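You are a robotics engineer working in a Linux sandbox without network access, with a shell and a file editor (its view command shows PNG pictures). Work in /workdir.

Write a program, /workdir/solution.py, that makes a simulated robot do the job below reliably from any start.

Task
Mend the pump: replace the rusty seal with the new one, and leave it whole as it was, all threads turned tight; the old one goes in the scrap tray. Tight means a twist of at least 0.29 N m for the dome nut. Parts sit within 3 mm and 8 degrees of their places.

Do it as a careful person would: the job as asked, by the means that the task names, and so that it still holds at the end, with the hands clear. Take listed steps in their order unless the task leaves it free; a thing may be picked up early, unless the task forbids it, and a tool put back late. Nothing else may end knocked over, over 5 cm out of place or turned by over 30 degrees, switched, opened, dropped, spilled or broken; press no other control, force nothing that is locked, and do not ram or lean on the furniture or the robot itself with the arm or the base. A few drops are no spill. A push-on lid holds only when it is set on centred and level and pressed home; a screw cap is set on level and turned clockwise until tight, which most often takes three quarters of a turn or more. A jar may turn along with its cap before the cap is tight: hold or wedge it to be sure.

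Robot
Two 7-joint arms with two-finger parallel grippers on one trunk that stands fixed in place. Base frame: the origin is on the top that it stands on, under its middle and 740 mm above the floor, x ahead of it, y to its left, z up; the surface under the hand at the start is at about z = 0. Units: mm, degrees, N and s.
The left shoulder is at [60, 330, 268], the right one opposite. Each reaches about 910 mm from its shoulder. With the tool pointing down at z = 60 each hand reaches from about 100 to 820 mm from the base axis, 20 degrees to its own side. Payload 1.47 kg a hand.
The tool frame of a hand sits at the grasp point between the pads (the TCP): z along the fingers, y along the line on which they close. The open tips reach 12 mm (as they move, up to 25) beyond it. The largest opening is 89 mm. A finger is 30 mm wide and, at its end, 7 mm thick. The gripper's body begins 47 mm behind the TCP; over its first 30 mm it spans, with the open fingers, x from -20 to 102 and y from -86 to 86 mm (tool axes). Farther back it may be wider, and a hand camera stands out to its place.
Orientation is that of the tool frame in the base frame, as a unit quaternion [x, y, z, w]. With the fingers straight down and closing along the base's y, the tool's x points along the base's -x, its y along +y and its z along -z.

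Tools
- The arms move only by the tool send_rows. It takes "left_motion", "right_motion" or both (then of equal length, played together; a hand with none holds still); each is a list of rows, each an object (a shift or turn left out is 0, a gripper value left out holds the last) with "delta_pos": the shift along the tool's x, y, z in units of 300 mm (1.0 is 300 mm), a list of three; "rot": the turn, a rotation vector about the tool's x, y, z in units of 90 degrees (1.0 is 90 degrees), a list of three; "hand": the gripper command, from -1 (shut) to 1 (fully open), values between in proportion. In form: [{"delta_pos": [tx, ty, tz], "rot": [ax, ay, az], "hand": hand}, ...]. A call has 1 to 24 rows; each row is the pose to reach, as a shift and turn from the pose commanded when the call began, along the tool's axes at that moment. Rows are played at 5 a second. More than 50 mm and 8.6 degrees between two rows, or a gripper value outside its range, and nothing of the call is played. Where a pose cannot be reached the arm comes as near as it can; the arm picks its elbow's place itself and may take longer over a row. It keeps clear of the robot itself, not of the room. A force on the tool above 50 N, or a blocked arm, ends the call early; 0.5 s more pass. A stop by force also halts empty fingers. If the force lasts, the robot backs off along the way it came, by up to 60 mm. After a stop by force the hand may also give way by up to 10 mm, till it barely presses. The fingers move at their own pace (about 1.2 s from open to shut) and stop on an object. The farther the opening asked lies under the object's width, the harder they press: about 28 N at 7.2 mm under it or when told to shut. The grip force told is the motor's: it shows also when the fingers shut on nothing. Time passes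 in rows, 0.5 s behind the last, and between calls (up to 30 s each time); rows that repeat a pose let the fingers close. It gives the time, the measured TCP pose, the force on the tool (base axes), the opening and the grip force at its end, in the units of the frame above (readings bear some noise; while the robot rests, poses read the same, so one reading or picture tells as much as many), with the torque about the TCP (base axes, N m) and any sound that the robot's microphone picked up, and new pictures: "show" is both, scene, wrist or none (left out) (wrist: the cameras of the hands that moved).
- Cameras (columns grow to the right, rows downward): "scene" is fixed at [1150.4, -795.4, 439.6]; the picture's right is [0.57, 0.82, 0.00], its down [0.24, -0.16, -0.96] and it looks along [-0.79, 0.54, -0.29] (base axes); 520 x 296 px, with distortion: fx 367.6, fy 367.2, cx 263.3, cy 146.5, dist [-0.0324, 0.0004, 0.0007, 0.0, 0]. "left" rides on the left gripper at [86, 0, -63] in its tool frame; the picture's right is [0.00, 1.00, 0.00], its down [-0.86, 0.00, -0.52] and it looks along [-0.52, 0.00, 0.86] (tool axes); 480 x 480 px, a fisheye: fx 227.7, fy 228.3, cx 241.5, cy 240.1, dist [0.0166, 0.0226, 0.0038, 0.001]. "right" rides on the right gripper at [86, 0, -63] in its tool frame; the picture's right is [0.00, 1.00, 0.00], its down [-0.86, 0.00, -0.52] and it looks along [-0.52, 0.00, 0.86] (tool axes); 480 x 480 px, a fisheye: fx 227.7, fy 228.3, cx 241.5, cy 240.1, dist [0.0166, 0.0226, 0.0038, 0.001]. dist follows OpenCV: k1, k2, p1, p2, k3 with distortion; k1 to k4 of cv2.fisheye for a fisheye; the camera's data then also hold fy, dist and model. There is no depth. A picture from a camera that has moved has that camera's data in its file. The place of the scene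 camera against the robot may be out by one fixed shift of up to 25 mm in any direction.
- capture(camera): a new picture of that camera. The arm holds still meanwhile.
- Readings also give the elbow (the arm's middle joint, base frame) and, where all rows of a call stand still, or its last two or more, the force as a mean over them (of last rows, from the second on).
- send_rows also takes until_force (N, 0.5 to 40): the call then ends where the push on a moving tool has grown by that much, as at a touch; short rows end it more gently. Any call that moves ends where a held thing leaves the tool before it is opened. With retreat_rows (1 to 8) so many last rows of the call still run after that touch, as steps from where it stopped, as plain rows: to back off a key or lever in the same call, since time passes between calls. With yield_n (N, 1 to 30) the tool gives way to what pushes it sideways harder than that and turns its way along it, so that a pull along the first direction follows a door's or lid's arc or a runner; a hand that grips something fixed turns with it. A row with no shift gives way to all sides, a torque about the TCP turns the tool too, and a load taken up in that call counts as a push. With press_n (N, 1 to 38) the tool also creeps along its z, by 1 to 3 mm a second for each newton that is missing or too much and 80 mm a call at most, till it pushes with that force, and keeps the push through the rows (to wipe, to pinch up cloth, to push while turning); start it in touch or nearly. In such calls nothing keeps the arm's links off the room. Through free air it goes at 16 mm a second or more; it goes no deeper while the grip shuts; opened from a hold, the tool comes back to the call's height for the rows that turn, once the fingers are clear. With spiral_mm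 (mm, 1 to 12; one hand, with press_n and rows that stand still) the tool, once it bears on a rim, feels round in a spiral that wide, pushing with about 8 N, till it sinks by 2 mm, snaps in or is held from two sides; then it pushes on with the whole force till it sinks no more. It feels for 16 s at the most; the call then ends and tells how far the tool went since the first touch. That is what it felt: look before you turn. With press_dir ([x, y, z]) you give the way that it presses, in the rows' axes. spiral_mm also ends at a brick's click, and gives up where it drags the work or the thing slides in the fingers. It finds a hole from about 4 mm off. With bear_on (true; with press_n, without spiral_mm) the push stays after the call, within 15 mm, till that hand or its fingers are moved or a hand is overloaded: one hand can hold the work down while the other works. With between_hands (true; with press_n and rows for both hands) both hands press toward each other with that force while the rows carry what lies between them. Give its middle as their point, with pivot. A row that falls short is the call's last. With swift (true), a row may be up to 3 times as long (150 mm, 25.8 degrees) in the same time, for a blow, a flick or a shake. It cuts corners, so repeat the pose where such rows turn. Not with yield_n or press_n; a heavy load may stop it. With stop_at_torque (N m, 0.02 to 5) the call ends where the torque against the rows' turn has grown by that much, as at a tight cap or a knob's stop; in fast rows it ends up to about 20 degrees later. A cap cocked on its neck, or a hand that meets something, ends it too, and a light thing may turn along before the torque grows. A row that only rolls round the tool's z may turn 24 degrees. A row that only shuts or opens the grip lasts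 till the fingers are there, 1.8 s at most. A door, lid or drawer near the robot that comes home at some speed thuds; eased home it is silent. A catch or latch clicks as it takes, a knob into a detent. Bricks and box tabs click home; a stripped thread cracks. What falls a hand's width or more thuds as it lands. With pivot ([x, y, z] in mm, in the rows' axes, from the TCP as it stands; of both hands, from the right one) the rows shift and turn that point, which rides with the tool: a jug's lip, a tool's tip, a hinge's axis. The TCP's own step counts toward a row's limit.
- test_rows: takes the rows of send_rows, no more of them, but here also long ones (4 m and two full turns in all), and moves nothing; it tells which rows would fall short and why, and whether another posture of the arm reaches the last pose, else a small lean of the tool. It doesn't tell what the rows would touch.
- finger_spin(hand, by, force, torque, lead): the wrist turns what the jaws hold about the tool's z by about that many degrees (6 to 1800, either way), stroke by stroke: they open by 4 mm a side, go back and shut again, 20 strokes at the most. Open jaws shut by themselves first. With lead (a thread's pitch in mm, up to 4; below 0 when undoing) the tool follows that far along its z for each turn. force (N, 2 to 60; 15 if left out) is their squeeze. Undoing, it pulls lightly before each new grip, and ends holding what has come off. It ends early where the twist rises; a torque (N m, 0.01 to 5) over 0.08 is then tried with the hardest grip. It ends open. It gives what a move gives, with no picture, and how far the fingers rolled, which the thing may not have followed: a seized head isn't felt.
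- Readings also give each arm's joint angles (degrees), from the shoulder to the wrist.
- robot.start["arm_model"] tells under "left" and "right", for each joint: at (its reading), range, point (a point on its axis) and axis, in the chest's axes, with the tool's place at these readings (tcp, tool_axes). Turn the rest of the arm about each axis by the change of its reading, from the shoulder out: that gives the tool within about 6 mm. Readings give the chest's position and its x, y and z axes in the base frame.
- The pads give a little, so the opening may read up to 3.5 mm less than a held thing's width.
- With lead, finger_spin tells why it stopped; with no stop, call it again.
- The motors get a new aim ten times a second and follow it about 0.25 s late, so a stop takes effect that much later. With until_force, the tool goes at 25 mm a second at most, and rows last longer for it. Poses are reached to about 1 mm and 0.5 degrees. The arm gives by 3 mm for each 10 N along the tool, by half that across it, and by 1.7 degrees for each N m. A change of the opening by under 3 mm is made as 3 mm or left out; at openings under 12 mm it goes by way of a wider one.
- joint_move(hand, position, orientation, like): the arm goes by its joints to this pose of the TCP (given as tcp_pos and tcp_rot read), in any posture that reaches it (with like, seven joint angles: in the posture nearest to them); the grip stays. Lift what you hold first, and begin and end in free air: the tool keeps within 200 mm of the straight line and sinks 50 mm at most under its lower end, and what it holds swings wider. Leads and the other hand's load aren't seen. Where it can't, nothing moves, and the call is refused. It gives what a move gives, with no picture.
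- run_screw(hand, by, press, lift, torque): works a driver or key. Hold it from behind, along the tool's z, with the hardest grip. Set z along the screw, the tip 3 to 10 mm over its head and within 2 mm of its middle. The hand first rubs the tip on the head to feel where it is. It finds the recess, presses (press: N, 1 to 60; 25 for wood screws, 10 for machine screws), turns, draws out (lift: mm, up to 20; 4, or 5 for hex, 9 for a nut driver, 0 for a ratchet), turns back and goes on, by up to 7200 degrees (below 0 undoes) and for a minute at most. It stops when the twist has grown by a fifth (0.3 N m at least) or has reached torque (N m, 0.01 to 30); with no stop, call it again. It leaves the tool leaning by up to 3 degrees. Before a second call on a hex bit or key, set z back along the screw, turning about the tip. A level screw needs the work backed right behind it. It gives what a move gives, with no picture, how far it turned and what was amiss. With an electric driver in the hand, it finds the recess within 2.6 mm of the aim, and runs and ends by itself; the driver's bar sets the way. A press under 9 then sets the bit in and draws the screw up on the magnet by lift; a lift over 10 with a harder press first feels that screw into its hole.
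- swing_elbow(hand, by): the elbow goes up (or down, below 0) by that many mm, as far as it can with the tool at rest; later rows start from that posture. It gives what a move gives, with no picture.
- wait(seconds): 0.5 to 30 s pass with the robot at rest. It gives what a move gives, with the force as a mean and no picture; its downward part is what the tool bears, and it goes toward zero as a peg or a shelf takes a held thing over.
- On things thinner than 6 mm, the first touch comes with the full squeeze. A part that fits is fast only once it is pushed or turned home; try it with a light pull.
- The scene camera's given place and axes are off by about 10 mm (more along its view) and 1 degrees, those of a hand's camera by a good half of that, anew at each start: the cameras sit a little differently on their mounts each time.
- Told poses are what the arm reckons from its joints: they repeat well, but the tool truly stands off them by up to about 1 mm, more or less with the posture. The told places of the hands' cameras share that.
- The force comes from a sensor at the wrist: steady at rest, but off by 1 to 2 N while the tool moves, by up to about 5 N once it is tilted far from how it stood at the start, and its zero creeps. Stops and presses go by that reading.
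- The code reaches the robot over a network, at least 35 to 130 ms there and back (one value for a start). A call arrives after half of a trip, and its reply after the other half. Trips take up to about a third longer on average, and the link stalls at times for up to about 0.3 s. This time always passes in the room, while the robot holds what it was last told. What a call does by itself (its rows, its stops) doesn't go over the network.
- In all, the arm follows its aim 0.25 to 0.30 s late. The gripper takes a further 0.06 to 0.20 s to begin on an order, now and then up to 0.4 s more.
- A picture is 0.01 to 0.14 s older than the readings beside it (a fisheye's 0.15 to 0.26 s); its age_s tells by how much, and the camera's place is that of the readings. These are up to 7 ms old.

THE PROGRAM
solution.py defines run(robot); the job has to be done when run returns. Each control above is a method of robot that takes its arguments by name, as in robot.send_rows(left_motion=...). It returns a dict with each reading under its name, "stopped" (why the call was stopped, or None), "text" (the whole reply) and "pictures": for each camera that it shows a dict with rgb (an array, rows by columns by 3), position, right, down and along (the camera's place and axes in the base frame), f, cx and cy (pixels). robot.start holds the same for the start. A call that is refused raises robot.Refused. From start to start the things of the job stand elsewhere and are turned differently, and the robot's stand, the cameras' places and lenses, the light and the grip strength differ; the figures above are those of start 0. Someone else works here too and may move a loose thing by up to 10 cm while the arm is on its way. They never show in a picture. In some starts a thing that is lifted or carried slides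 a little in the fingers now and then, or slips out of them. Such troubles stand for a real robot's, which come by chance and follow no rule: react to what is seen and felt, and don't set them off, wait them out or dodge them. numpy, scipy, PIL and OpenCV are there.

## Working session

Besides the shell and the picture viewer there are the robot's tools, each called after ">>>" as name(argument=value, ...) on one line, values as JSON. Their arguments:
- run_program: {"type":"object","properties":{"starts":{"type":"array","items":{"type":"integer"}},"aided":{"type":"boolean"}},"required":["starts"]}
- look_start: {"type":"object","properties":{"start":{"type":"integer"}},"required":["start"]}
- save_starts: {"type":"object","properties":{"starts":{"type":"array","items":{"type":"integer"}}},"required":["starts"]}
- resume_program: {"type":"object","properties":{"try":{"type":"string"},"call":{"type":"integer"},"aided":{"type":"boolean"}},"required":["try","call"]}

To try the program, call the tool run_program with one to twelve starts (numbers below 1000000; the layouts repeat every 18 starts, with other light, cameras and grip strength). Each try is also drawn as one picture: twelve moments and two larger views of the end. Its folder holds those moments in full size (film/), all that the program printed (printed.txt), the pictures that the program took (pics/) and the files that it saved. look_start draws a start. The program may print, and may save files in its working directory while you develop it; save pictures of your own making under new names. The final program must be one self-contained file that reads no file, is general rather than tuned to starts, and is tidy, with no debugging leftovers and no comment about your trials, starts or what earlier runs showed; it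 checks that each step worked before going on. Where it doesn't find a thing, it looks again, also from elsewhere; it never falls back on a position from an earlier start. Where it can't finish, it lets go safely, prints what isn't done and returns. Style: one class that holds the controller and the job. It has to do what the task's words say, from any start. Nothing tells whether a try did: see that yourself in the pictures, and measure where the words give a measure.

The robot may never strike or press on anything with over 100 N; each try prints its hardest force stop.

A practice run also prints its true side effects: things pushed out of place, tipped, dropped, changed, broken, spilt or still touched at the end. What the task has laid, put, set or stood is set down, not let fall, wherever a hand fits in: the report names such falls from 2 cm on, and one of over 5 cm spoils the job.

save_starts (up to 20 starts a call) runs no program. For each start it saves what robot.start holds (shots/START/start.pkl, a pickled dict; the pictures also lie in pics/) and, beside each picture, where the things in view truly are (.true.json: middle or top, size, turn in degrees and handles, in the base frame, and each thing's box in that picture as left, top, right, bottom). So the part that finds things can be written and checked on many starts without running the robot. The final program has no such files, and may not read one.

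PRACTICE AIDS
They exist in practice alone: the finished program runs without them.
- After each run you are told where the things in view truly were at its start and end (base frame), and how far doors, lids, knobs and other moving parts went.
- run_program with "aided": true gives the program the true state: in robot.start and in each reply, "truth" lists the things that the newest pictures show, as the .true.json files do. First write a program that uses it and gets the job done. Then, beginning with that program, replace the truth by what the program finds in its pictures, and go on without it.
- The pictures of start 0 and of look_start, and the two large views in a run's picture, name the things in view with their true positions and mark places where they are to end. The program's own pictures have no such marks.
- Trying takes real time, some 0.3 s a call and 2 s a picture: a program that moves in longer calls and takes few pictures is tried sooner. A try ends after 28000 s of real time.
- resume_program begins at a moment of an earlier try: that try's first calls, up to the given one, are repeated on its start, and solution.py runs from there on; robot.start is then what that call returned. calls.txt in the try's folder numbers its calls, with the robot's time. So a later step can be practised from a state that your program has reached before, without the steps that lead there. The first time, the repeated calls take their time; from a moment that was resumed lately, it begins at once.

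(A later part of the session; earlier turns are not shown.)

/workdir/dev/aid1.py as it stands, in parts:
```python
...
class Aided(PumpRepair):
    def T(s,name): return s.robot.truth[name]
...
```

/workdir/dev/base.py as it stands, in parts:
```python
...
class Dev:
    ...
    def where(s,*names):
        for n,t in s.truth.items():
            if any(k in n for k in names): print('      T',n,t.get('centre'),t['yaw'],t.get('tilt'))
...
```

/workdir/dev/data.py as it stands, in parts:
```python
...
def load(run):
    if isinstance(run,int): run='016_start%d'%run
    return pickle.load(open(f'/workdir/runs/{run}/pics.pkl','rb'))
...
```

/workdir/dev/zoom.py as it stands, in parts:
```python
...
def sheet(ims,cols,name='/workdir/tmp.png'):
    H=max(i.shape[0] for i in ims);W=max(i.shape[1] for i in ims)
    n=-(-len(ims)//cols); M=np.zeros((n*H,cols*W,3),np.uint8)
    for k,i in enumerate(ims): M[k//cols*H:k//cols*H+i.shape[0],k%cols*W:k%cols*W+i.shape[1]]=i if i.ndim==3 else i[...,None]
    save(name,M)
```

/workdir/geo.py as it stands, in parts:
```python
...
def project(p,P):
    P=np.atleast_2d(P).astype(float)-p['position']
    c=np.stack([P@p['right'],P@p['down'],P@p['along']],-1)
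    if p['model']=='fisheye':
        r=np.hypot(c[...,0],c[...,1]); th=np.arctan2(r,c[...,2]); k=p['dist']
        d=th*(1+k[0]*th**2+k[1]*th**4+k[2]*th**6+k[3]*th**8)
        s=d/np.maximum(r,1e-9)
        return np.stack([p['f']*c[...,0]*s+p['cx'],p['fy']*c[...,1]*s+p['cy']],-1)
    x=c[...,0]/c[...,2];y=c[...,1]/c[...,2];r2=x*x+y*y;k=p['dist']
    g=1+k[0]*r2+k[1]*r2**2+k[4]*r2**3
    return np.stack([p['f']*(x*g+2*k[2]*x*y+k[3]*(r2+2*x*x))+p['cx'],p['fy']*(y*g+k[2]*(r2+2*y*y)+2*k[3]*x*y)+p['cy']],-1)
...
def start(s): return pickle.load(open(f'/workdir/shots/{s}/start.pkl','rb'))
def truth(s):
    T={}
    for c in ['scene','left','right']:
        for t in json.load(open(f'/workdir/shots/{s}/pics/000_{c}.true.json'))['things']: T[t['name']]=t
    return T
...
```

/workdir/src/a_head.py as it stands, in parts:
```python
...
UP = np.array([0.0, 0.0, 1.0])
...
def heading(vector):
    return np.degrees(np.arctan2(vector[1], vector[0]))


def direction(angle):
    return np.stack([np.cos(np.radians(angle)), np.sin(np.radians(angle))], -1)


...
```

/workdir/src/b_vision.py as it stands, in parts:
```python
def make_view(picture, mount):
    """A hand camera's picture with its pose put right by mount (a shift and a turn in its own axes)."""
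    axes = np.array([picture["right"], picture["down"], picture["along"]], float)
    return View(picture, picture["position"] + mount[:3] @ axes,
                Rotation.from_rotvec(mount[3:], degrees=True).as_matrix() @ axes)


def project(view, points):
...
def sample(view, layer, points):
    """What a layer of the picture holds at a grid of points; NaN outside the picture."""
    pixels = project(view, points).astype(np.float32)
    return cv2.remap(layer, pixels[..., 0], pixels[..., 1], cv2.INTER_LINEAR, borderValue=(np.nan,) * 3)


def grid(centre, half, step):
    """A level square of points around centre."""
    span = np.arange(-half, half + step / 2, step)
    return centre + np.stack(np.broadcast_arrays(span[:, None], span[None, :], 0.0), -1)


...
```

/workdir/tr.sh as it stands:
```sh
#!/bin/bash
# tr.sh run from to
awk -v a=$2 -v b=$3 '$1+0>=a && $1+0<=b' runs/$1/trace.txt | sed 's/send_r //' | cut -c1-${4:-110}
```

View /workdir/tmp.png

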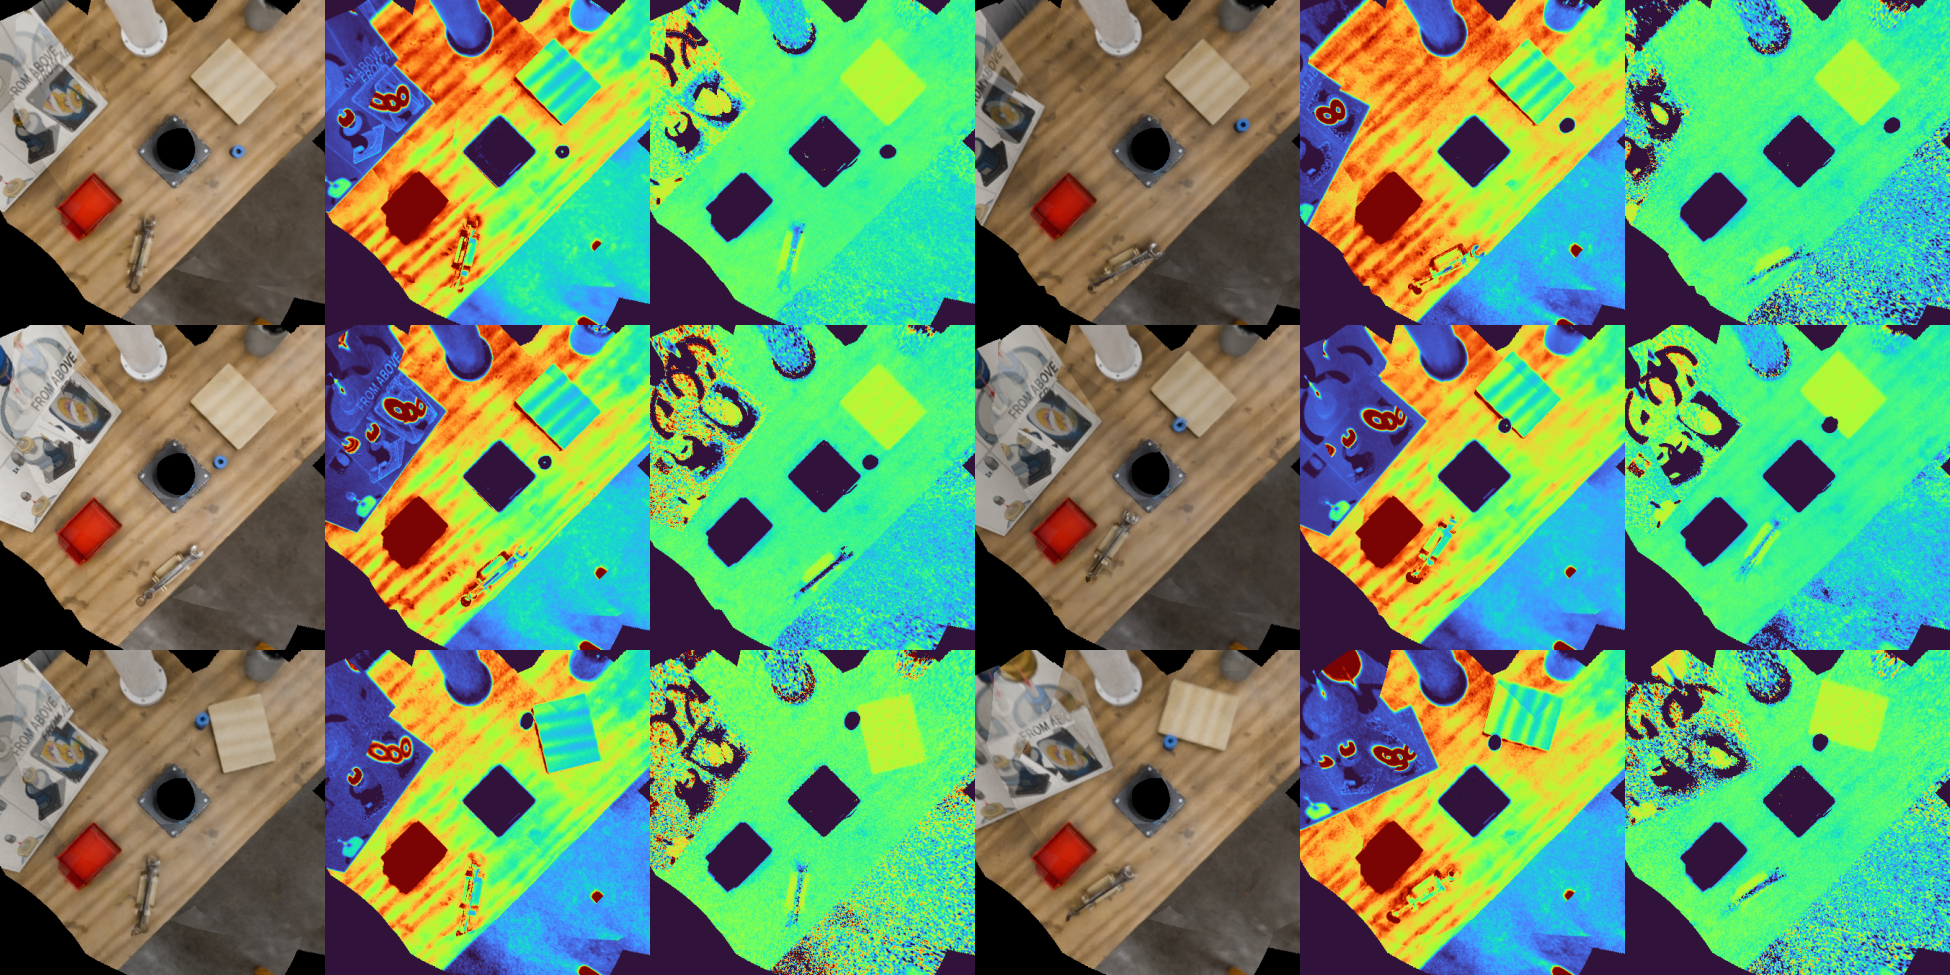

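```bash
cd /workdir && cat > dev/col1.py <<'E'
from dev.data import *
from collections import namedtuple, defaultdict
import warnings; warnings.simplefilter('ignore')
View=namedtuple('View','picture origin axes')
exec(open('src/a_head.py').read()); exec(open('src/b_vision.py').read())
np.set_printoptions(precision=2,suppress=True,linewidth=200)
M=pickle.load(open('dev/mounts.pkl','rb'))
D=defaultdict(list)
for r in RUNS:
    P=load(r); W={}
    for p in P:
        if p['tag']=='calib':
            (h,q),=p['pictures'].items(); v=make_view(q,M[r,h]); ax=np.array(T(p)['coolant pump']['centre'][:2])
            a=heading(v.origin[:2]-ax)+np.linspace(-40,40,30); W.setdefault(h,[]).append(np.median(sample(v,np.log(q['rgb'].astype(np.float32)+3),np.c_[ax+40*direction(a),np.full(30,100.)][None])[0],0))
    for p in P[1:]:
        (h,q),=p['pictures'].items(); v=make_view(q,M[r,h]); w=np.mean(W[h],0); L=(np.log(q['rgb'].astype(np.float32)+3)-w+w.mean()).astype(np.float32)
        if p['tag'] in('held','key','setback'): continue
        for name,(r0,r1,dz,r2) in {'dome nut':(0,6,5,26),'impeller':(19,25,4,48),'new seal':(10,14,9,36),'rusty seal':(10,14,9,36)}.items():
            t=T(p).get(name)
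            if not t or t['centre'][2]>25 or t['tilt']>5: continue
            c=np.array(t['centre']); uv=project(v,c)
            if not(60<uv[0]<420 and 30<uv[1]<280): continue
            G=grid(c+[0,0,dz],50,1.); rr=np.linalg.norm(G-G[50,50],axis=-1); s=sample(v,L,G)
            bg=np.nanmedian(s[(rr>r2)&(rr<r2+8)],0)
            for k,x in((name,s[(rr>=r0)&(rr<=r1)]),(name+' bg',s[(rr>r2)&(rr<r2+8)])):
                E=np.exp(x); D[k].append(np.c_[x[:,0]-x[:,2],(E[:,1]-E[:,2])/np.maximum(E[:,0]-E[:,2],1),((E[:,1]-E[:,2])-.57*(E[:,0]-E[:,2]))/E[:,0],x[:,1]-bg[1],(x[:,0]-x[:,2])/(bg[0]-bg[2]),x[:,1]][::3])
print('sat hue yellow dlight satratio light')
for k,x in D.items():
    print(k,len(x)); x=np.concatenate(x); print(np.nanpercentile(x,[2,15,50,85,98],axis=0).T.round(3).tolist())
E
python3 -m dev.col1
```

```text
sat hue yellow dlight satratio light
new seal 77
[[-2.366, -1.693, -1.072, -0.737, -0.464], [-78.272, -74.196, -67.336, -56.951, -31.805], [-0.06, -0.033, 0.008, 0.187, 0.555], [-0.344, -0.142, 0.011, 0.112, 0.229], [-3.579, -2.684, -2.002, -1.485, -1.062], [4.208, 4.465, 4.728, 4.986, 5.096]]
new seal bg 77
[[-0.195, 0.38, 0.56, 0.692, 0.849], [-14.754, 0.517, 0.543, 0.597, 0.641], [-0.037, -0.021, -0.01, 0.011, 0.029], [-1.152, -0.257, 0.0, 0.182, 0.388], [-0.506, 0.724, 0.996, 1.174, 1.509], [3.467, 4.378, 4.734, 5.012, 5.19]]
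dome nut 87
[[-0.025, -0.003, 0.039, 0.127, 0.23], [-3.066, -0.582, 0.45, 0.573, 1.174], [-0.022, -0.012, -0.004, 0.002, 0.009], [-0.344, -0.15, 0.121, 0.304, 0.455], [-0.059, -0.008, 0.085, 0.272, 0.489], [4.481, 4.782, 5.045, 5.26, 5.401]]
dome nut bg 87
[[0.269, 0.358, 0.452, 0.574, 0.701], [0.496, 0.52, 0.537, 0.554, 0.573], [-0.025, -0.017, -0.012, -0.006, 0.001], [-0.184, -0.082, 0.0, 0.077, 0.146], [0.736, 0.862, 0.994, 1.118, 1.27], [4.488, 4.755, 4.959, 5.084, 5.174]]
impeller 37
[[0.132, 0.424, 1.062, 1.952, 3.216], [0.599, 0.643, 0.676, 0.697, 0.717], [0.006, 0.026, 0.068, 0.1, 0.122], [-1.038, -0.417, 0.092, 0.402, 0.529], [0.321, 0.856, 1.961, 3.501, 6.026], [3.754, 4.432, 4.91, 5.25, 5.462]]
impeller bg 37
[[0.323, 0.415, 0.521, 0.631, 0.731], [0.486, 0.514, 0.534, 0.554, 0.577], [-0.034, -0.022, -0.014, -0.006, 0.003], [-0.373, -0.137, -0.0, 0.088, 0.176], [0.736, 0.857, 0.977, 1.122, 1.314], [4.369, 4.629, 4.854, 4.997, 5.087]]
rusty seal 28
[[0.858, 0.996, 1.127, 1.235, 1.328], [0.275, 0.32, 0.345, 0.365, 0.381], [-0.203, -0.166, -0.15, -0.138, -0.127], [-0.125, -0.058, 0.018, 1.196, 2.172], [0.239, 0.359, 0.984, 1.084, 1.161], [3.802, 3.926, 4.052, 4.218, 4.488]]
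rusty seal bg 28
[[0.793, 0.915, 1.129, 3.222, 3.927], [0.001, 0.025, 0.051, 0.081, 0.125], [-0.541, -0.474, -0.35, -0.313, -0.283], [-1.624, -0.223, 0.0, 0.22, 0.461], [0.615, 0.814, 0.954, 1.165, 1.301], [1.344, 2.835, 3.968, 4.234, 4.431]]
```

```bash
cd /workdir && grep -n -A14 "locate new seal \[ *107" runs/016_start5/trace.txt | head -24 | cut -c1-230; grep -B6 -m1 "fell short" runs/016_start5/trace.txt | cut -c1-260; python3 -c "
from geo import *
s=start(0); m=s['arm_model']['right']; print([ (j['range']) for j in m['joints']] if 'joints' in m else m)
for k in range(18):
    t=truth(k); s=start(k); print(k,t['coolant pump']['centre'][:2],t['new seal']['centre'],t['scrap tray']['centre'][:2],t['scrap tray']['yaw'],np.round(s['left_tcp_pos']),np.round(s['right_tcp_pos']))"
```

```text
#     impeller [679.0, -432.0, 9.0] 112.0 0
#     rusty seal [537.0, -483.0, 13.0] 126.0 0
#     new seal [107.0, -195.0, 9.0] 149.0 0
# STEP seal
205 484.6 send_r r [478.9, -440.7, 380.0] y115 F [-0.4, 0.5, -0.1] Tz 0.02 w 88.9 e-209 
206 489.2 send_r l [118.1, -180.5, 92.2] y50 F [-0.1, 0.5, 0.8] Tz -0.01 w 88.9 e209 
# SETBACK the arm fell short
{'at': [-48.86, -16.31, 9.83, 99.07, 2.76, 96.82, 140.9], 'range': [[-175.0, 175.0], [-116.0, 118.0], [-175.0, 175.0], [-3.0, 181.0], [-175.0, 175.0], [-95.0, 178.0], [-175.0, 175.0]], 'point': [[60.0, -330.0, 0.0], [60.0, -330.0, 0.0], [5.9, -268.0, 281.2], [45.3, -299.5, 295.8], [304.2, -505.0, 414.3], [304.2, -505.0, 414.3], [363.4, -553.1, 317.6]], 'axis': [[0.0, 0.0, 1.0], [0.7531, 0.6579, 0.0], [-0.1847, 0.2115, 0.9598], [0.6343, 0.7716, -0.0479], [0.7704, -0.6258, 0.1219], [0.6305, 0.7762, -0.0001], [0.0023, -0.002, -1.0]], 'slides': [False, False, False, False, False, False, False], 'tcp': [363.8, -553.4, 167.8], 'tool_axes': [[-1.0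, -0.0003, -0.0023], [-0.0003, 1.0, -0.002], [0.0023, -0.002, -1.0]]}Traceback (most recent call last):
  File "<string>", line 5, in <module>
    t=truth(k); s=start(k); print(k,t['coolant pump']['centre'][:2],t['new seal']['centre'],t['scrap tray']['centre'][:2],t['scrap tray']['yaw'],np.round(s['left_tcp_pos']),np.round(s['right_tcp_pos']))
                                                                                            ~~~~~~~~~~~~~~~^^^^^^^^^^
KeyError: 'centre'
```

```bash
cd /workdir && grep -n "SETBACK\|locate" runs/016_start5/trace.txt | cut -c1-120; ./tr.sh 016_start5 196 232 200 | grep " l " ; python3 -c "
from geo import *
for k in range(18):
    t=truth(k); s=start(k); y=t['scrap tray']; print(k,t['coolant pump']['centre'][:2],t['new seal']['centre'],y.get('centre',y.get('top'))[:2],y['yaw'],np.round(s['left_tcp_pos']),np.round(s['right_tcp_pos']))"
```

```text
184:# locate new seal [ 171. -171.    9.] 151.0 0
196:# SETBACK the jaws shut to 0 mm, not on the new seal
211:# SETBACK the arm fell short
225:# SETBACK the arm fell short
196 468.5 l [171.7, -171.2, 25.1] y103 F [-0.1, 0.1, 0.3] Tz -0.01 w 81.3 e215 
197 470.1 l [171.8, -171.3, 92.3] y103 F [0.0, -0.1, 0.9] Tz -0.01 w 81.3 e226 
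198 474.3 l [279.2, 199.0, 381.6] y150 F [0.0, -0.2, 0.4] Tz -0.01 w 81.3 e250 
206 489.2 l [118.1, -180.5, 92.2] y50 F [-0.1, 0.5, 0.8] Tz -0.01 w 88.9 e209 
208 490.3 l [118.5, -180.4, 92.7] y50 F [-0.4, 0.1, 0.7] Tz -0.01 w 88.9 e209 
209 495.1 l [279.9, 201.3, 378.4] y149 F [-0.2, 0.3, 0.6] Tz -0.01 w 88.9 e248 
217 509.8 l [120.7, -177.4, 99.0] y51 F [-0.4, 0.2, 0.7] Tz -0.01 w 88.9 e211 
219 510.9 l [120.8, -176.9, 99.2] y51 F [-0.2, 0.1, 0.7] Tz -0.01 w 88.9 e212 
220 515.7 l [280.3, 199.5, 380.2] y149 F [-0.1, 0.1, 0.4] Tz -0.01 w 88.9 e250 
0 [389.0, -247.0] [390.0, -75.0, 9.0] [537.0, -481.0] 135.0 [319. -25. 391.] [ 364. -554.  436.]
1 [389.0, -247.0] [319.0, 9.0, 9.0] [537.0, -481.0] 135.0 [386. -68. 316.] [ 359. -516.  409.]
2 [389.0, -247.0] [186.0, -186.0, 21.0] [537.0, -481.0] 135.0 [391.  -0. 414.] [ 347. -410.  410.]
3 [389.0, -247.0] [366.0, 30.0, 21.0] [537.0, -481.0] 135.0 [320. -24. 415.] [ 324. -464.  374.]
4 [318.0, -177.0] [274.0, 6.0, 21.0] [467.0, -410.0] 135.0 [315. -60. 398.] [ 393. -495.  370.]
5 [389.0, -247.0] [171.0, -171.0, 9.0] [537.0, -481.0] 135.0 [390. -36. 316.] [ 401. -447.  441.]
6 [389.0, -247.0] [351.0, -122.0, 9.0] [537.0, -481.0] 135.0 [320.  -5. 446.] [ 336. -410.  359.]
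7 [389.0, -247.0] [276.0, -90.0, 15.0] [537.0, -481.0] 135.0 [318. -43. 402.] [ 351. -530.  357.]
8 [389.0, -247.0] [303.0, 52.0, 21.0] [537.0, -481.0] 135.0 [391. -17. 380.] [ 416. -472.  442.]
9 [389.0, -247.0] [284.0, 77.0, 21.0] [537.0, -481.0] 135.0 [391. -12. 402.] [ 434. -479.  392.]
10 [389.0, -247.0] [230.0, -191.0, 9.0] [537.0, -481.0] 135.0 [386. -65. 344.] [ 351. -536.  371.]
11 [389.0, -247.0] [374.0, -104.0, 9.0] [537.0, -481.0] 135.0 [389. -49. 316.] [ 318. -429.  397.]
12 [389.0, -247.0] [252.0, -164.0, 15.0] [537.0, -481.0] 135.0 [321.  -5. 440.] [ 424. -507.  368.]
13 [354.0, -212.0] [361.0, -50.0, 9.0] [502.0, -445.0] 135.0 [388. -50. 317.] [ 355. -413.  432.]
14 [389.0, -247.0] [252.0, -117.0, 16.0] [537.0, -481.0] 135.0 [390. -30. 316.] [ 411. -478.  416.]
15 [389.0, -247.0] [345.0, -41.0, 9.0] [537.0, -481.0] 135.0 [390. -28. 316.] [ 403. -420.  428.]
16 [389.0, -247.0] [326.0, -35.0, 9.0] [537.0, -481.0] 135.0 [391.  -1. 411.] [ 375. -406.  417.]
17 [389.0, -247.0] [223.0, 26.0, 21.0] [537.0, -481.0] 135.0 [391. -12. 419.] [ 314. -439.  422.]
```

```bash
cd /workdir && cat > dev/box0.py <<'E'
from dev.data import *
from dev.zoom import sheet
from collections import namedtuple
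View=namedtuple('View','picture origin axes')
exec(open('src/a_head.py').read()); exec(open('src/b_vision.py').read())
M=pickle.load(open('dev/mounts.pkl','rb')); ims=[]
def plane(v,o,u,w,half,step=.25):
    s=np.arange(-half,half,step); P=o+s[None,:,None]*u+s[:,None,None]*w
    im=np.nan_to_num(sample(v,v.picture['rgb'].astype(np.float32),P)); im=(255*(im/255)**.6).astype(np.uint8)
    for k in range(0,len(s),40): im[k,::4]=im[::4,k]=(255,255,0)
    return im
n=np.array([.7071,.7071,0]); t=np.array([.7071,-.7071,0])
for r in (7,):
    P=load(r); ax=np.array([389,-247,0.])
    C=[p for p in P if 'right' in p['pictures'] and p['n']>0]
    V=[make_view(p['pictures']['right'],M[r,'right']) for p in C]
    V=sorted(V,key=lambda v:-((v.origin-ax)@n)/v.origin[2])
    for v in (V[0],V[1],V[3],V[5]):
        print((v.origin-ax)@n,(v.origin-ax)@t,v.origin[2])
        ims.append(plane(v,ax+60*n+[0,0,75],t,n,50))
    for v in (V[0],V[1],V[3],V[5]): ims.append(plane(v,ax+70*n+[0,0,55],t,-UP,50))
sheet(ims,4)
E
python3 -m dev.box0
```

```text
240.21008790910443 -175.2233695801801 153.5549487589136
142.46549666864965 -88.83628427724986 152.35601188696813
130.63923912043091 -27.432519800893257 264.0624294337345
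107.06145670739308 -33.02058902352236 363.9522511088656
```

View /workdir/tmp.png

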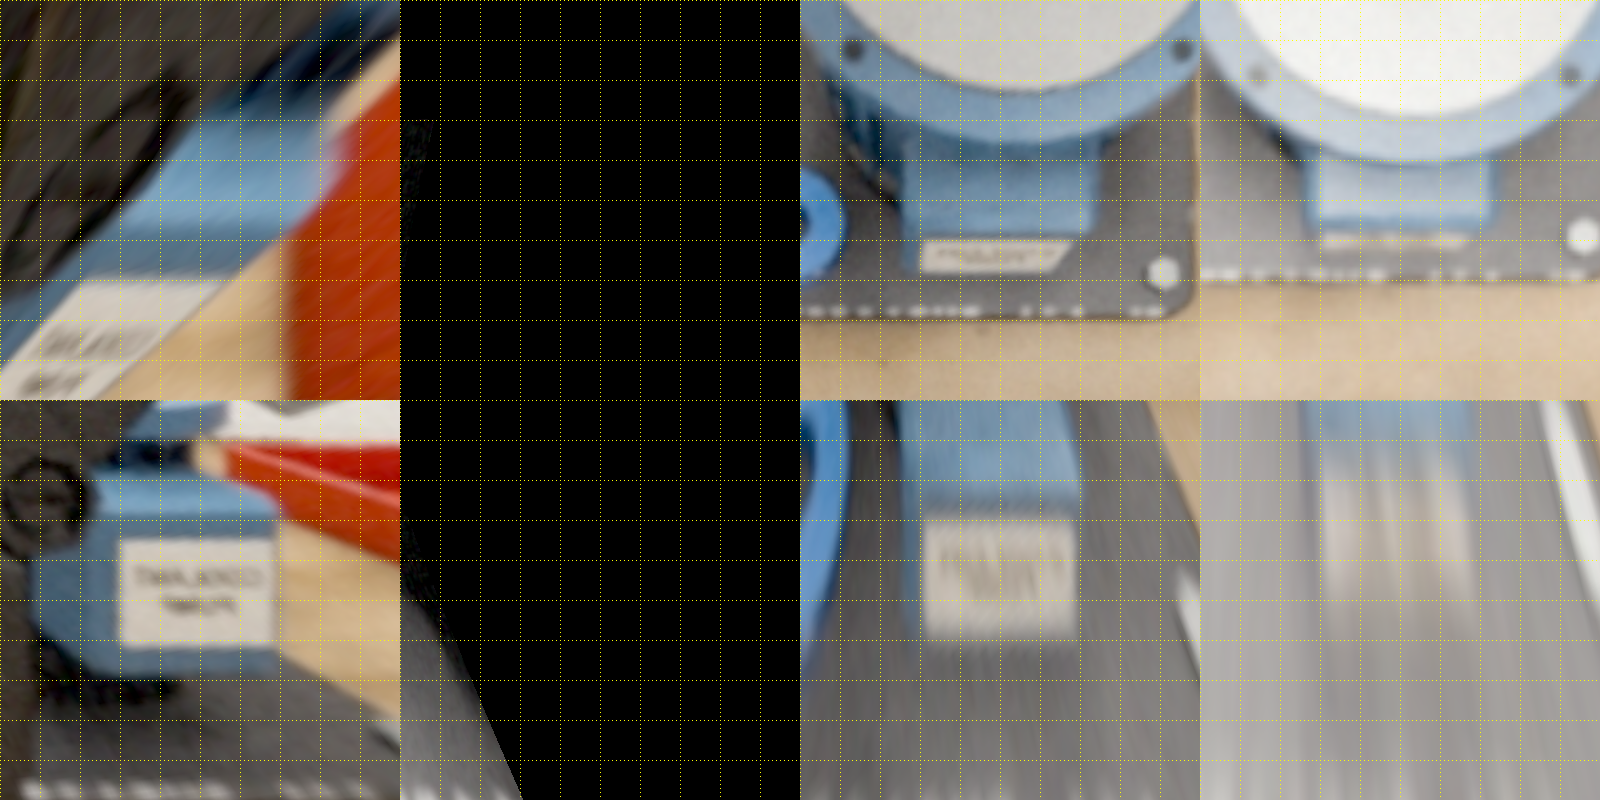

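```bash
cd /workdir && mkdir -p old && cp src/*.py old/ && cat > src/a_head.py <<'E'
"""Replaces the shaft seal of a coolant pump.

The dome nut and the impeller come off and are parked on the bench, the rusty
seal goes into the scrap tray, and the new seal, the impeller and the nut go on.
Things are found with the hand cameras, which are first calibrated on the pump;
whatever fits closely is done by feel. Units: mm, degrees, N and N m.
"""
from collections import namedtuple

import cv2
import numpy as np
from scipy.optimize import least_squares, minimize
from scipy.spatial.transform import Rotation

# width: across its flats; facet: angle from flat to flat; seat: height of its underside on
# the pump; bite: height of the fingertips over its underside as they draw it off;
# opening: of the jaws on the way to it; outline: (radius, height) from the underside up
Part = namedtuple("Part", "name width height facet seat bite opening outline")
NUT = Part("dome nut", 17.0, 20.0, 60.0, 142.0, 1.5, 42.0, ((9.3, 0), (9.3, 10.5), (7.3, 15.5), (3.5, 19.3)))
IMPELLER = Part("impeller", 56.0, 18.0, 30.0, 124.0, -2.5, 80.0, ((28.0, 0), (28.0, 11), (17.0, 18)))
OLD_SEAL = Part("rusty seal", 33.0, 18.0, 22.5, 106.0, 0.7, 56.0, ((16.5, 0), (16.5, 18)))
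NEW_SEAL = OLD_SEAL._replace(name="new seal")

PLATE_TOP, BOLT_TOP, FLANGE_TOP, KEY_TOP, STUD_TOP = 10.0, 14.0, 97.4, 141.0, 152.0
BOLT_RADIUS, HOLE_RADIUS = 87.9, 50.7
BOARD_TOP, TRAY_FLOOR, TRAY_RIM, CLUTTER_TOP = 12.0, 4.0, 28.0, 32.0
PITCH = 1.5
TIGHT = 0.29

WIDE_OPEN = 89.0
FINGER_HALF = 15.0
SHOULDER = {"left": np.array([60.0, 330.0]), "right": np.array([60.0, -330.0])}
REST = {"left": np.array([280.0, 200.0, 380.0]), "right": np.array([480.0, -440.0, 380.0])}
LOOKOUTS = np.array([[400.0, -80.0], [580.0, -420.0]])
WORKSPACE = np.array([420.0, -230.0, 0.0])
CELL = 2.0
WOOD_HUE = 0.54
UP = np.array([0.0, 0.0, 1.0])

# colour: logarithm of the white-balanced picture, NaN where it shows the hand itself
View = namedtuple("View", "picture origin axes colour")


class Setback(Exception):
    """A step did not work out; it may be tried again."""


# -------------------------------------------------------------------- geometry

def at(xy, z):
    return np.array([xy[0], xy[1], z], float)


def heading(vector):
    return np.degrees(np.arctan2(vector[1], vector[0]))


def direction(angle):
    return np.stack([np.cos(np.radians(angle)), np.sin(np.radians(angle))], -1)


def distance(points, xy):
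    return np.linalg.norm(points[..., :2] - xy[:2], axis=-1)


def wrap(angle, period=360.0):
    return (angle + period / 2) % period - period / 2


def grid(centre, half, step):
    """A level square of points around centre."""
    span = np.arange(-half, half + step / 2, step)
    return centre + np.stack(np.broadcast_arrays(span[:, None], span[None, :], 0.0), -1)


def toward(origin, points, z):
    """Where the lines from origin through the points cross the height z."""
    return origin + (points - origin) * (z - origin[2]) / (points[..., 2:] - origin[2])


def tool_axes(yaw, lean=0.0):
    """Fingers down, closing along the base's y turned by yaw; lean lifts the camera's side."""
    return Rotation.from_euler("ZY", [yaw, 180.0 + lean], degrees=True).as_matrix()


def tip_reach(opening):
    """How far the fingertips stand beyond the TCP."""
    return np.sqrt(55.0 ** 2 - (opening / 2 - 9.0) ** 2) - 30.0


def hand_shape(part):
    """Points on the hand, open for this part, in the tool's axes from between the fingertips."""
    fingers = [(x, side * y, -back) for back in (0, 20, 40) for x in (-FINGER_HALF, 0, FINGER_HALF)
               for side in (-1, 1) for y in (part.width / 2 + 4, part.opening / 2 + 8 + 0.4 * back)]
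    body = [(x, y, -47 - tip_reach(part.opening))
            for x in np.linspace(-20, 102, 6) for y in np.linspace(-86, 86, 7)]
    wrist = [(*48 * direction(angle), -back) for back in (100, 140, 180, 220) for angle in range(0, 360, 45)]
    return np.array(fingers + body + wrist)


E
cat > src/b_vision.py <<'E'
# -------------------------------------------------------------------- pictures

def make_view(picture, mount=np.zeros(6), white=np.zeros(3)):
    """Mount corrects the camera's pose: a shift and a turn in its own axes."""
    rows, columns = np.indices(picture["rgb"].shape[:2])
    right, down = (columns - picture["cx"]) / picture["f"], (rows - picture["cy"]) / picture["fy"]
    angle = np.hypot(right, down)
    right, down, along = right * np.sinc(angle / np.pi), down * np.sinc(angle / np.pi), np.cos(angle)
    to_tips = 75 / np.maximum(0.86 * along - 0.52 * down, 1e-3)
    x, y = 86 - to_tips * (0.86 * down + 0.52 * along), to_tips * right
    colour = (np.log(picture["rgb"] + 3.0) - white).astype(np.float32)
    colour[(angle > 1.15) | (x < -50) | ((x < 30) & (abs(y) > 32))] = np.nan
    return remount(View(picture, None, None, colour), mount)


def remount(view, mount):
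    axes = np.array([view.picture[name] for name in ("right", "down", "along")], float)
    return view._replace(origin=view.picture["position"] + mount[:3] @ axes,
                         axes=Rotation.from_rotvec(mount[3:], degrees=True).as_matrix() @ axes)


def project(view, points):
    lens = view.picture
    x, y, z = np.moveaxis((points - view.origin) @ view.axes.T, -1, 0)
    off = np.maximum(np.hypot(x, y), 1e-6)
    angle = np.arctan2(off, z)
    scale = angle * np.polyval([*lens["dist"][::-1], 1.0], angle ** 2) / off
    return np.stack([lens["f"] * x * scale + lens["cx"], lens["fy"] * y * scale + lens["cy"]], -1)


def sample(view, points):
    """The colours at a grid of points."""
    pixels = project(view, points).astype(np.float32)
    return cv2.remap(view.colour, pixels[..., 0], pixels[..., 1], cv2.INTER_LINEAR, borderValue=(np.nan,) * 3)


def warmth(colour):
    return colour[..., 0] - colour[..., 2]


def hue(colour):
    """Of a warm colour: 0 is red, 1 is yellow."""
    red, green, blue = np.moveaxis(np.exp(colour), -1, 0)
    return (green - blue) / np.maximum(red - blue, 1.0)


def ramp(value, nought, one):
    return np.clip((value - nought) / (one - nought), 0, 1)


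def blur(layer, sigma):
    return cv2.GaussianBlur(np.float32(layer), (0, 0), sigma)


def ring(inner, outer, step=CELL):
    radius = distance(grid(np.zeros(3), step * np.ceil(outer / step), step), np.zeros(2))
    return np.uint8((radius >= inner) & (radius <= outer))


def mean_over(layer, kernel):
    return cv2.filter2D(np.float32(layer), -1, np.float32(kernel / kernel.sum()))


def depth_inside(mask):
    return CELL * cv2.distanceTransform(np.uint8(mask), cv2.DIST_L2, 5)


def without_slivers(mask, radius):
    return cv2.morphologyEx(np.uint8(mask), cv2.MORPH_OPEN, ring(0, radius)) > 0


def median_seen(layers):
    return np.ma.median(np.ma.masked_invalid(layers), axis=0).filled(np.nan)


def peak(score):
    return np.unravel_index(np.argmax(score), score.shape)


def likeness(part, colour):
    """From 0 to 1, how well the colours go with the part: steel, brass, rust or blue."""
    warm = warmth(colour)
    if part is NUT:
        return ramp(abs(warm), 0.27, 0.13)
    if part is IMPELLER:
        return ramp((hue(colour) - WOOD_HUE) * np.maximum(1 - np.exp(-warm), 0), 0.025, 0.055)
    if part is OLD_SEAL:
        return ramp(warm, 0.5, 0.7) * ramp(abs(hue(colour) - 0.34), 0.14, 0.08)
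    return ramp(warm, -0.15, -0.45)


def changed(colour, before):
    """From 0 to 1, how far the colours lie outside what was near there before."""
    step = np.nan_to_num(colour - before)
    exposure = np.median(step[step != 0]) if step.any() else 0.0
    before = np.nan_to_num(before, nan=0.0) + np.float32(exposure)
    near = ring(0, CELL)
    excess = np.maximum(colour - cv2.dilate(before, near), cv2.erode(before, near) - colour)
    return ramp(excess.max(-1), 0.04, 0.14)


def flange_score(view, points, step):
    """High where the points lie on the middle of the pump's blue flange."""
    blue = np.clip(np.nan_to_num(-warmth(sample(view, points)), nan=-1.0), -0.1, 0.5)
    inside, band, outside = (mean_over(blue, ring(*radii, step)) for radii in ((36, 44), (46.5, 55), (57, 65)))
    return band - (inside + outside) / 2


def find_mark(view, point, size, window):
    """The pixel and the contrast of a light round mark near point (a dark one: size below 0)."""
    points = grid(point, window + 10, 0.25)
    grey = np.nan_to_num(sample(view, points).mean(-1))
    score = np.sign(size) * (blur(grey, 2.4 * abs(size)) - blur(grey, 4.8 * abs(size)))
    best = peak(np.where(distance(points, point) < window, score, -np.inf))
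    return project(view, points[best]), score[best]


def shadow(part, centre, up, origin, points):
    """The part's silhouette, as seen from origin, on a fine level grid of points."""
    axes = Rotation.align_vectors([up], [UP])[0].as_matrix()
    around = direction(np.arange(0, 360, 15))
    rim = np.vstack([np.c_[radius * around, np.full(len(around), z - part.height / 2)]
                     for radius, z in part.outline])
    cells = (toward(origin, centre + rim @ axes.T, points[0, 0, 2]) - points[0, 0]) / (points[1, 0, 0] - points[0, 0, 0])
    mask = np.zeros(points.shape[:2], np.uint8)
    cv2.fillConvexPoly(mask, cv2.convexHull(np.int32(16 * cells[:, 1::-1])), 255, cv2.LINE_AA, 4)
    return mask / 255.0


E
cat > src/c_motion.py <<'E'
class PumpRepair:
    def __init__(self, robot):
        self.robot = robot
        self.now = robot.start
        self.hand = "left"
        self.aim = {}               # for each hand: commanded position, axes, yaw and lean
        self.lean = 0.0
        self.holding = None
        self.upright_lean = 0.0     # the lean at which what is held stands upright
        self.camera = {}            # for each hand: mount and white point
        self.axis = None
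        self.pump_yaw = None        # heading of the terminal box
        self.first_survey = None
        self.bench = grid(WORKSPACE, 480, CELL)
        self.relief = None          # heights of what stands on the bench
        self.tray = None
        self.lies_at = {}
        self.misses = []            # places and yaws of grasps that failed
        for hand in SHOULDER:
            self.resync(hand)

    # ---------------------------------------------------------------- moving

    def reading(self, name):
        return np.array(self.now[f"{self.hand}_{name}"], float)

    @property
    def pos(self):
        return self.reading("tcp_pos")

    @property
    def width(self):
        return float(self.reading("gripper_width"))

    @property
    def twist(self):
        return float(self.reading("ft_torque")[2])

    @property
    def yaw(self):
        return self.aim[self.hand][2]

    def resync(self, hand=None):
        """Takes the measured pose for the commanded one."""
        hand = hand or self.hand
        pos = np.array(self.now[f"{hand}_tcp_pos"], float)
        axes = Rotation.from_quat(self.now[f"{hand}_tcp_rot"]).as_matrix()
        roll = self.now[f"{hand}_joint angles"][6] * (1 if hand == "right" else -1)
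        near = heading(pos[:2] - SHOULDER[hand]) + 180 - roll
        yaw = near + wrap(heading(axes[:, 1]) - 90 - near)
        lean = np.degrees(np.arcsin(np.clip(axes[2, 0], -1, 1)))
        self.aim[hand] = (pos, axes, yaw, lean)

    def play(self, path, opening=None, **guard):
        """Takes the hand through (position, yaw, lean) rows; True if a guard stopped it."""
        while path:
            origin, frame, first_yaw, _ = self.aim[self.hand]
            rows = []
            for pos, yaw, lean in path[:24]:
                if rows and abs(yaw - first_yaw) > 165:
                    break
                axes = tool_axes(yaw, lean)
                row = {"delta_pos": (frame.T @ (pos - origin) / 300).tolist(),
                       "rot": (Rotation.from_matrix(frame.T @ axes).as_rotvec(degrees=True) / 90).tolist()}
                if opening is not None:
                    row["hand"] = float(np.clip(2 * opening / WIDE_OPEN - 1, -1, 1))
                rows.append(row)
                aim = (pos, axes, yaw, lean)
            path = path[len(rows):]
            self.now = self.robot.send_rows(**{f"{self.hand}_motion": rows}, **guard)
            self.aim[self.hand] = aim
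            stopped = self.now["stopped"]
            if not stopped:
                continue
            self.resync()
            if "left the tool" in stopped and not self.holding:
                # empty fingers that spring apart under a push read like a lost grip
                return True
            if "left the tool" in stopped:
                self.lies_at[self.holding], self.holding = self.pos[:2], None
            if "asked" not in stopped:
                raise Setback(stopped)
            return True
        return False

    def move(self, pos=None, yaw=None, lean=None, speed=120.0, turn=7.5, settle=0, opening=None, **guard):
        """A straight move; above creeping speed it starts and ends softly."""
        pos0, _, yaw0, lean0 = self.aim[self.hand]
        pos = pos0 if pos is None else np.asarray(pos, float)
        yaw = yaw0 if yaw is None else yaw
        lean = self.lean = self.lean if lean is None else lean
        length = np.linalg.norm(pos - pos0)
        soft = speed > 25 and length > 10
        count = max(length / (speed / 5), np.hypot(yaw - yaw0, lean - lean0) / turn)
        count = max(np.ceil(count * (np.pi / 2 if soft else 1)), 1)
        share = np.arange(1, count + 1) / count
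        if soft:
            share = (1 - np.cos(np.pi * share)) / 2
        path = [(pos0 + s * (pos - pos0), yaw0 + s * (yaw - yaw0), lean0 + s * (lean - lean0)) for s in share]
        return self.play(path + path[-1:] * settle, opening, **guard)

    def shift(self, step, **options):
        return self.move(self.aim[self.hand][0] + step, **options)

    def home_in(self, pos):
        """Brings the hand, in free air, as close to a position as the arm allows."""
        for _ in range(4):
            self.move(pos, speed=50, settle=1)
            miss = pos - self.pos
            if np.hypot(*miss[:2]) < 0.4 and abs(miss[2]) < 0.7:
                return
            self.resync()
        if np.linalg.norm(miss) > 4:
            raise Setback("the arm fell short")

    def safe_height(self, points):
        """The TCP height at which the hand and its load pass over everything but the leaflet."""
        if self.axis is None:
            return 330.0
        return np.interp(distance(points, self.axis), [90, 140, 200, 240], [200, 150, 125, 80])

    def travel(self, xy, yaw=None, z=0.0, opening=None):
        """Rises, crosses the bench as low as is safe, and ends above xy; False if it falls short."""
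        speed = 110.0 if self.holding else 220.0
        self.resync()
        if self.lean:
            away = -tool_axes(self.yaw, self.lean)[:, 2] if self.lean < 0 else UP
            self.shift(70 * away, speed=speed / 2)
        start = at(self.pos, max(self.pos[2], self.safe_height(self.pos)))
        if self.lean or start[2] > self.pos[2] + 3:
            self.move(start, lean=0.0, speed=speed / 2)
        goal = at(xy, max(z, self.safe_height(xy)))
        yaw0, yaw = self.yaw, self.yaw if yaw is None else yaw
        line = start + np.linspace(0, 1, 200)[:, None] * (goal - start)
        line[:, 2] = np.maximum(line[:, 2], self.safe_height(line))
        arc = np.r_[0, np.cumsum(np.linalg.norm(np.diff(line, axis=0), axis=1) + 1e-6)]
        count = np.ceil(np.pi / 2 * max(arc[-1] / (speed / 5), abs(yaw - yaw0) / 7.5, 0.5))
        share = (1 - np.cos(np.pi * np.arange(1, count + 1) / count)) / 2
        self.play([(np.array([np.interp(s * arc[-1], arc, line[:, k]) for k in range(3)]),
                    yaw0 + s * (yaw - yaw0), 0.0) for s in share], opening)
        return np.linalg.norm(self.pos - goal) < 8 and abs(wrap(self.measured_yaw() - yaw)) < 5

    def measured_yaw(self):
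        return heading(Rotation.from_quat(self.reading("tcp_rot")).as_matrix()[:, 1]) - 90

    def rest(self):
        place = REST[self.hand]
        self.travel(place[:2], self.easy_yaw(place[:2]), place[2])

    def use(self, hand):
        """Hands the work to this arm; the other one moves out of its way."""
        if hand != self.hand:
            self.rest()
            self.hand = hand

    def middle_yaw(self, xy):
        """The yaw at which the wrist is in the middle of its range."""
        return heading(xy[:2] - SHOULDER[self.hand]) + 180.0

    def easy_yaw(self, xy, like=None, period=180.0):
        """A yaw that suits the wrist and keeps the elbow off the wall; with like, one of that kind."""
        best = self.middle_yaw(xy) - (50.0 if self.hand == "right" else 0.0)
        return best if like is None else best + wrap(like - best, period)

    def jaws(self, opening):
        """Moves the fingers and returns the opening that they come to."""
        self.holding = None
        self.shift(0.0, opening=opening, settle=1)
        for _ in range(3):
            if abs(self.width - opening) < 2 or (opening == 0 and self.reading("gripper_force") > 15):
                break
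            self.shift(0.0, settle=2)
        return self.width

    def touch(self, lowest, force=4.0):
        """Lowers the hand till it meets something, twice over; False if it gets down to lowest."""
        xy, last = self.aim[self.hand][0][:2], np.inf
        while self.move(at(xy, lowest), speed=10 if last < np.inf else 20, until_force=force):
            if last - self.pos[2] < 0.6:
                return True
            last = self.pos[2]
        return False

    def give(self, rise=0.0, yaw=None):
        """One small step in contact, giving way to what pushes the hand sideways."""
        self.shift(at(0.12 * self.reading("force"), rise), yaw=yaw, speed=25, settle=1)
        return self.reading("force")

    def relax(self):
        """Takes all strain off a hand that holds or touches something fixed."""
        for _ in range(10):
            force = self.reading("force")
            if np.linalg.norm(force) < 2.2 and abs(self.twist) < 0.12:
                return
            self.give(np.clip(0.3 * force[2], -6, 6), self.yaw + np.clip(1.5 * self.twist, -2, 2))

    def push(self, force, lowest=0.0):
        """Presses down in small steps till this force moves the hand no further."""
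        for _ in range(50):
            before, felt = self.pos[2], self.reading("force")[2]
            felt = self.give(-np.clip(0.4 * (force + 1.0 - felt), 0.0, 2.0))[2]
            if self.pos[2] < lowest or (felt > force and before - self.pos[2] < 0.15):
                return

E
cat > src/d_eyes.py <<'E'
    # ---------------------------------------------------------------- looking

    def look_from(self, xy, yaw, z=0.0):
        self.travel(xy, yaw, z, opening=None if self.holding else WIDE_OPEN)
        self.shift(0.0, settle=1)
        picture = self.robot.capture(camera=self.hand)["pictures"][self.hand]
        return make_view(picture, *self.camera.get(self.hand, ()))

    def look_round_pump(self):
        middle = self.middle_yaw(self.axis)
        return [self.look_from(self.axis, middle + turn, z)
                for turn, z in ((135, 230), (45, 280), (-45, 230), (-135, 280))]

    def look_over_bench(self):
        return [self.look_from(xy, self.easy_yaw(xy), 330) for xy in LOOKOUTS]

    def find_pump(self, views):
        """Roughly where the pump's axis is, or None."""
        points = self.bench + FLANGE_TOP * UP
        scores = [cv2.dilate(flange_score(view, points, CELL), ring(0, 12)) for view in views]
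        score = blur(np.sort(scores, axis=0)[-2], 3)
        return points[peak(score)][:2] if score.max() > 0.07 else None

    def pump_height(self, points, axis=None):
        """The height of the whole pump at these points."""
        offset = points[..., :2] - (self.axis if axis is None else axis)
        radius = np.linalg.norm(offset, axis=-1)
        out, side = offset @ direction(self.pump_yaw), abs(offset @ direction(self.pump_yaw + 90))
        return np.select([radius < 11, radius < 29, radius < 56, (out > 0) & (out < 70) & (side < 25),
                          np.maximum(abs(out), side) < 76], [162.0, 142.0, 101.0, 78.0, PLATE_TOP], 0.0)

    def hidden(self, view, points, axis=None):
        """Whether the pump stands between the camera and these points, which are of one height."""
        return np.any([self.pump_height(toward(view.origin, points, z), axis) > z
                       for z in (45, 77, 100, 124, 141, 160) if z > points[..., 2].max() + 5], axis=0)

    def colours(self, view, points):
        """What the view shows of these points; NaN where they are hidden or seen too flat."""
        colour = sample(view, points)
        colour[self.hidden(view, points) | (distance(points, view.origin) > 1.7 * view.origin[2])] = np.nan
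        return colour

    def calibrate(self):
        """Fits the camera's mount and the pump's pose to the flange's holes and the plate's bolts."""
        self.camera.pop(self.hand, None)
        views = self.look_round_pump()
        points = grid(at(self.axis, FLANGE_TOP), 100, 1.0)
        near = distance(points, self.axis) < 35
        middles = [points[peak(np.where(near, flange_score(view, points, 1.0), -np.inf))][:2] for view in views]
        if self.pump_yaw is None:
            self.pump_yaw = self.find_pump_yaw(views, middles)
        marks = []
        for view, middle in zip(views, middles):
            for corner in range(45, 360, 90):
                for radius, z, size, window in ((HOLE_RADIUS, FLANGE_TOP, -2.5, 4), (BOLT_RADIUS, BOLT_TOP, 5, 10)):
                    point = at(middle + radius * direction(self.pump_yaw + corner), z)
                    pixel, contrast = find_mark(view, point, size, window)
                    if contrast > 0.08 and not self.hidden(view, point, middle):
                        marks.append((view, corner, radius, z, pixel))

        def errors(guess):
            mount, axis, yaw = guess[:6], guess[6:8], guess[8]
            pixels = [project(remount(view, mount), at(axis + radius * direction(yaw + corner), z)) - pixel
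                      for view, corner, radius, z, pixel in marks]
            return np.r_[np.ravel(pixels), mount / [20, 20, 20, 2, 2, 2]]

        fit = least_squares(errors, np.r_[np.zeros(6), np.mean(middles, 0), self.pump_yaw],
                            loss="soft_l1", f_scale=0.5)
        if np.sum(np.hypot(*fit.fun[:-6].reshape(-1, 2).T) < 1.2) < 10:
            raise Setback("the pump's bolts and holes are not to be made out")
        if self.first_survey is None:
            self.axis, self.pump_yaw = fit.x[6:8], fit.x[8]
        views = [remount(view, fit.x[:6]) for view in views]
        self.camera[self.hand] = fit.x[:6], self.white_point(views)
        return [make_view(view.picture, *self.camera[self.hand]) for view in views]

    def find_pump_yaw(self, views, middles):
        """The flange's holes lie on the plate's diagonals, the blue terminal box between two of them."""
        def around(radius, z, angles):
            return np.array([sample(view, np.c_[middle + radius * direction(angles), np.full(len(angles), z)][None])[0]
                             for view, middle in zip(views, middles)])

        grey = np.nan_to_num(around(HOLE_RADIUS, FLANGE_TOP, np.arange(-10, 370)).mean(-1))
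        dips = (np.minimum(grey[:, 4:-16], grey[:, 16:-4]) - grey[:, 10:-10]).clip(0, 0.5)
        sides = np.argmax(dips.reshape(-1, 90).sum(0)) + np.arange(45, 360, 90)
        return float(sides[np.argmin(np.nan_to_num(warmth(around(63, 78, sides))).sum(0))] % 360)

    def white_point(self, views):
        """From the pump's white disc, trimmed so that the bench has its usual hue."""
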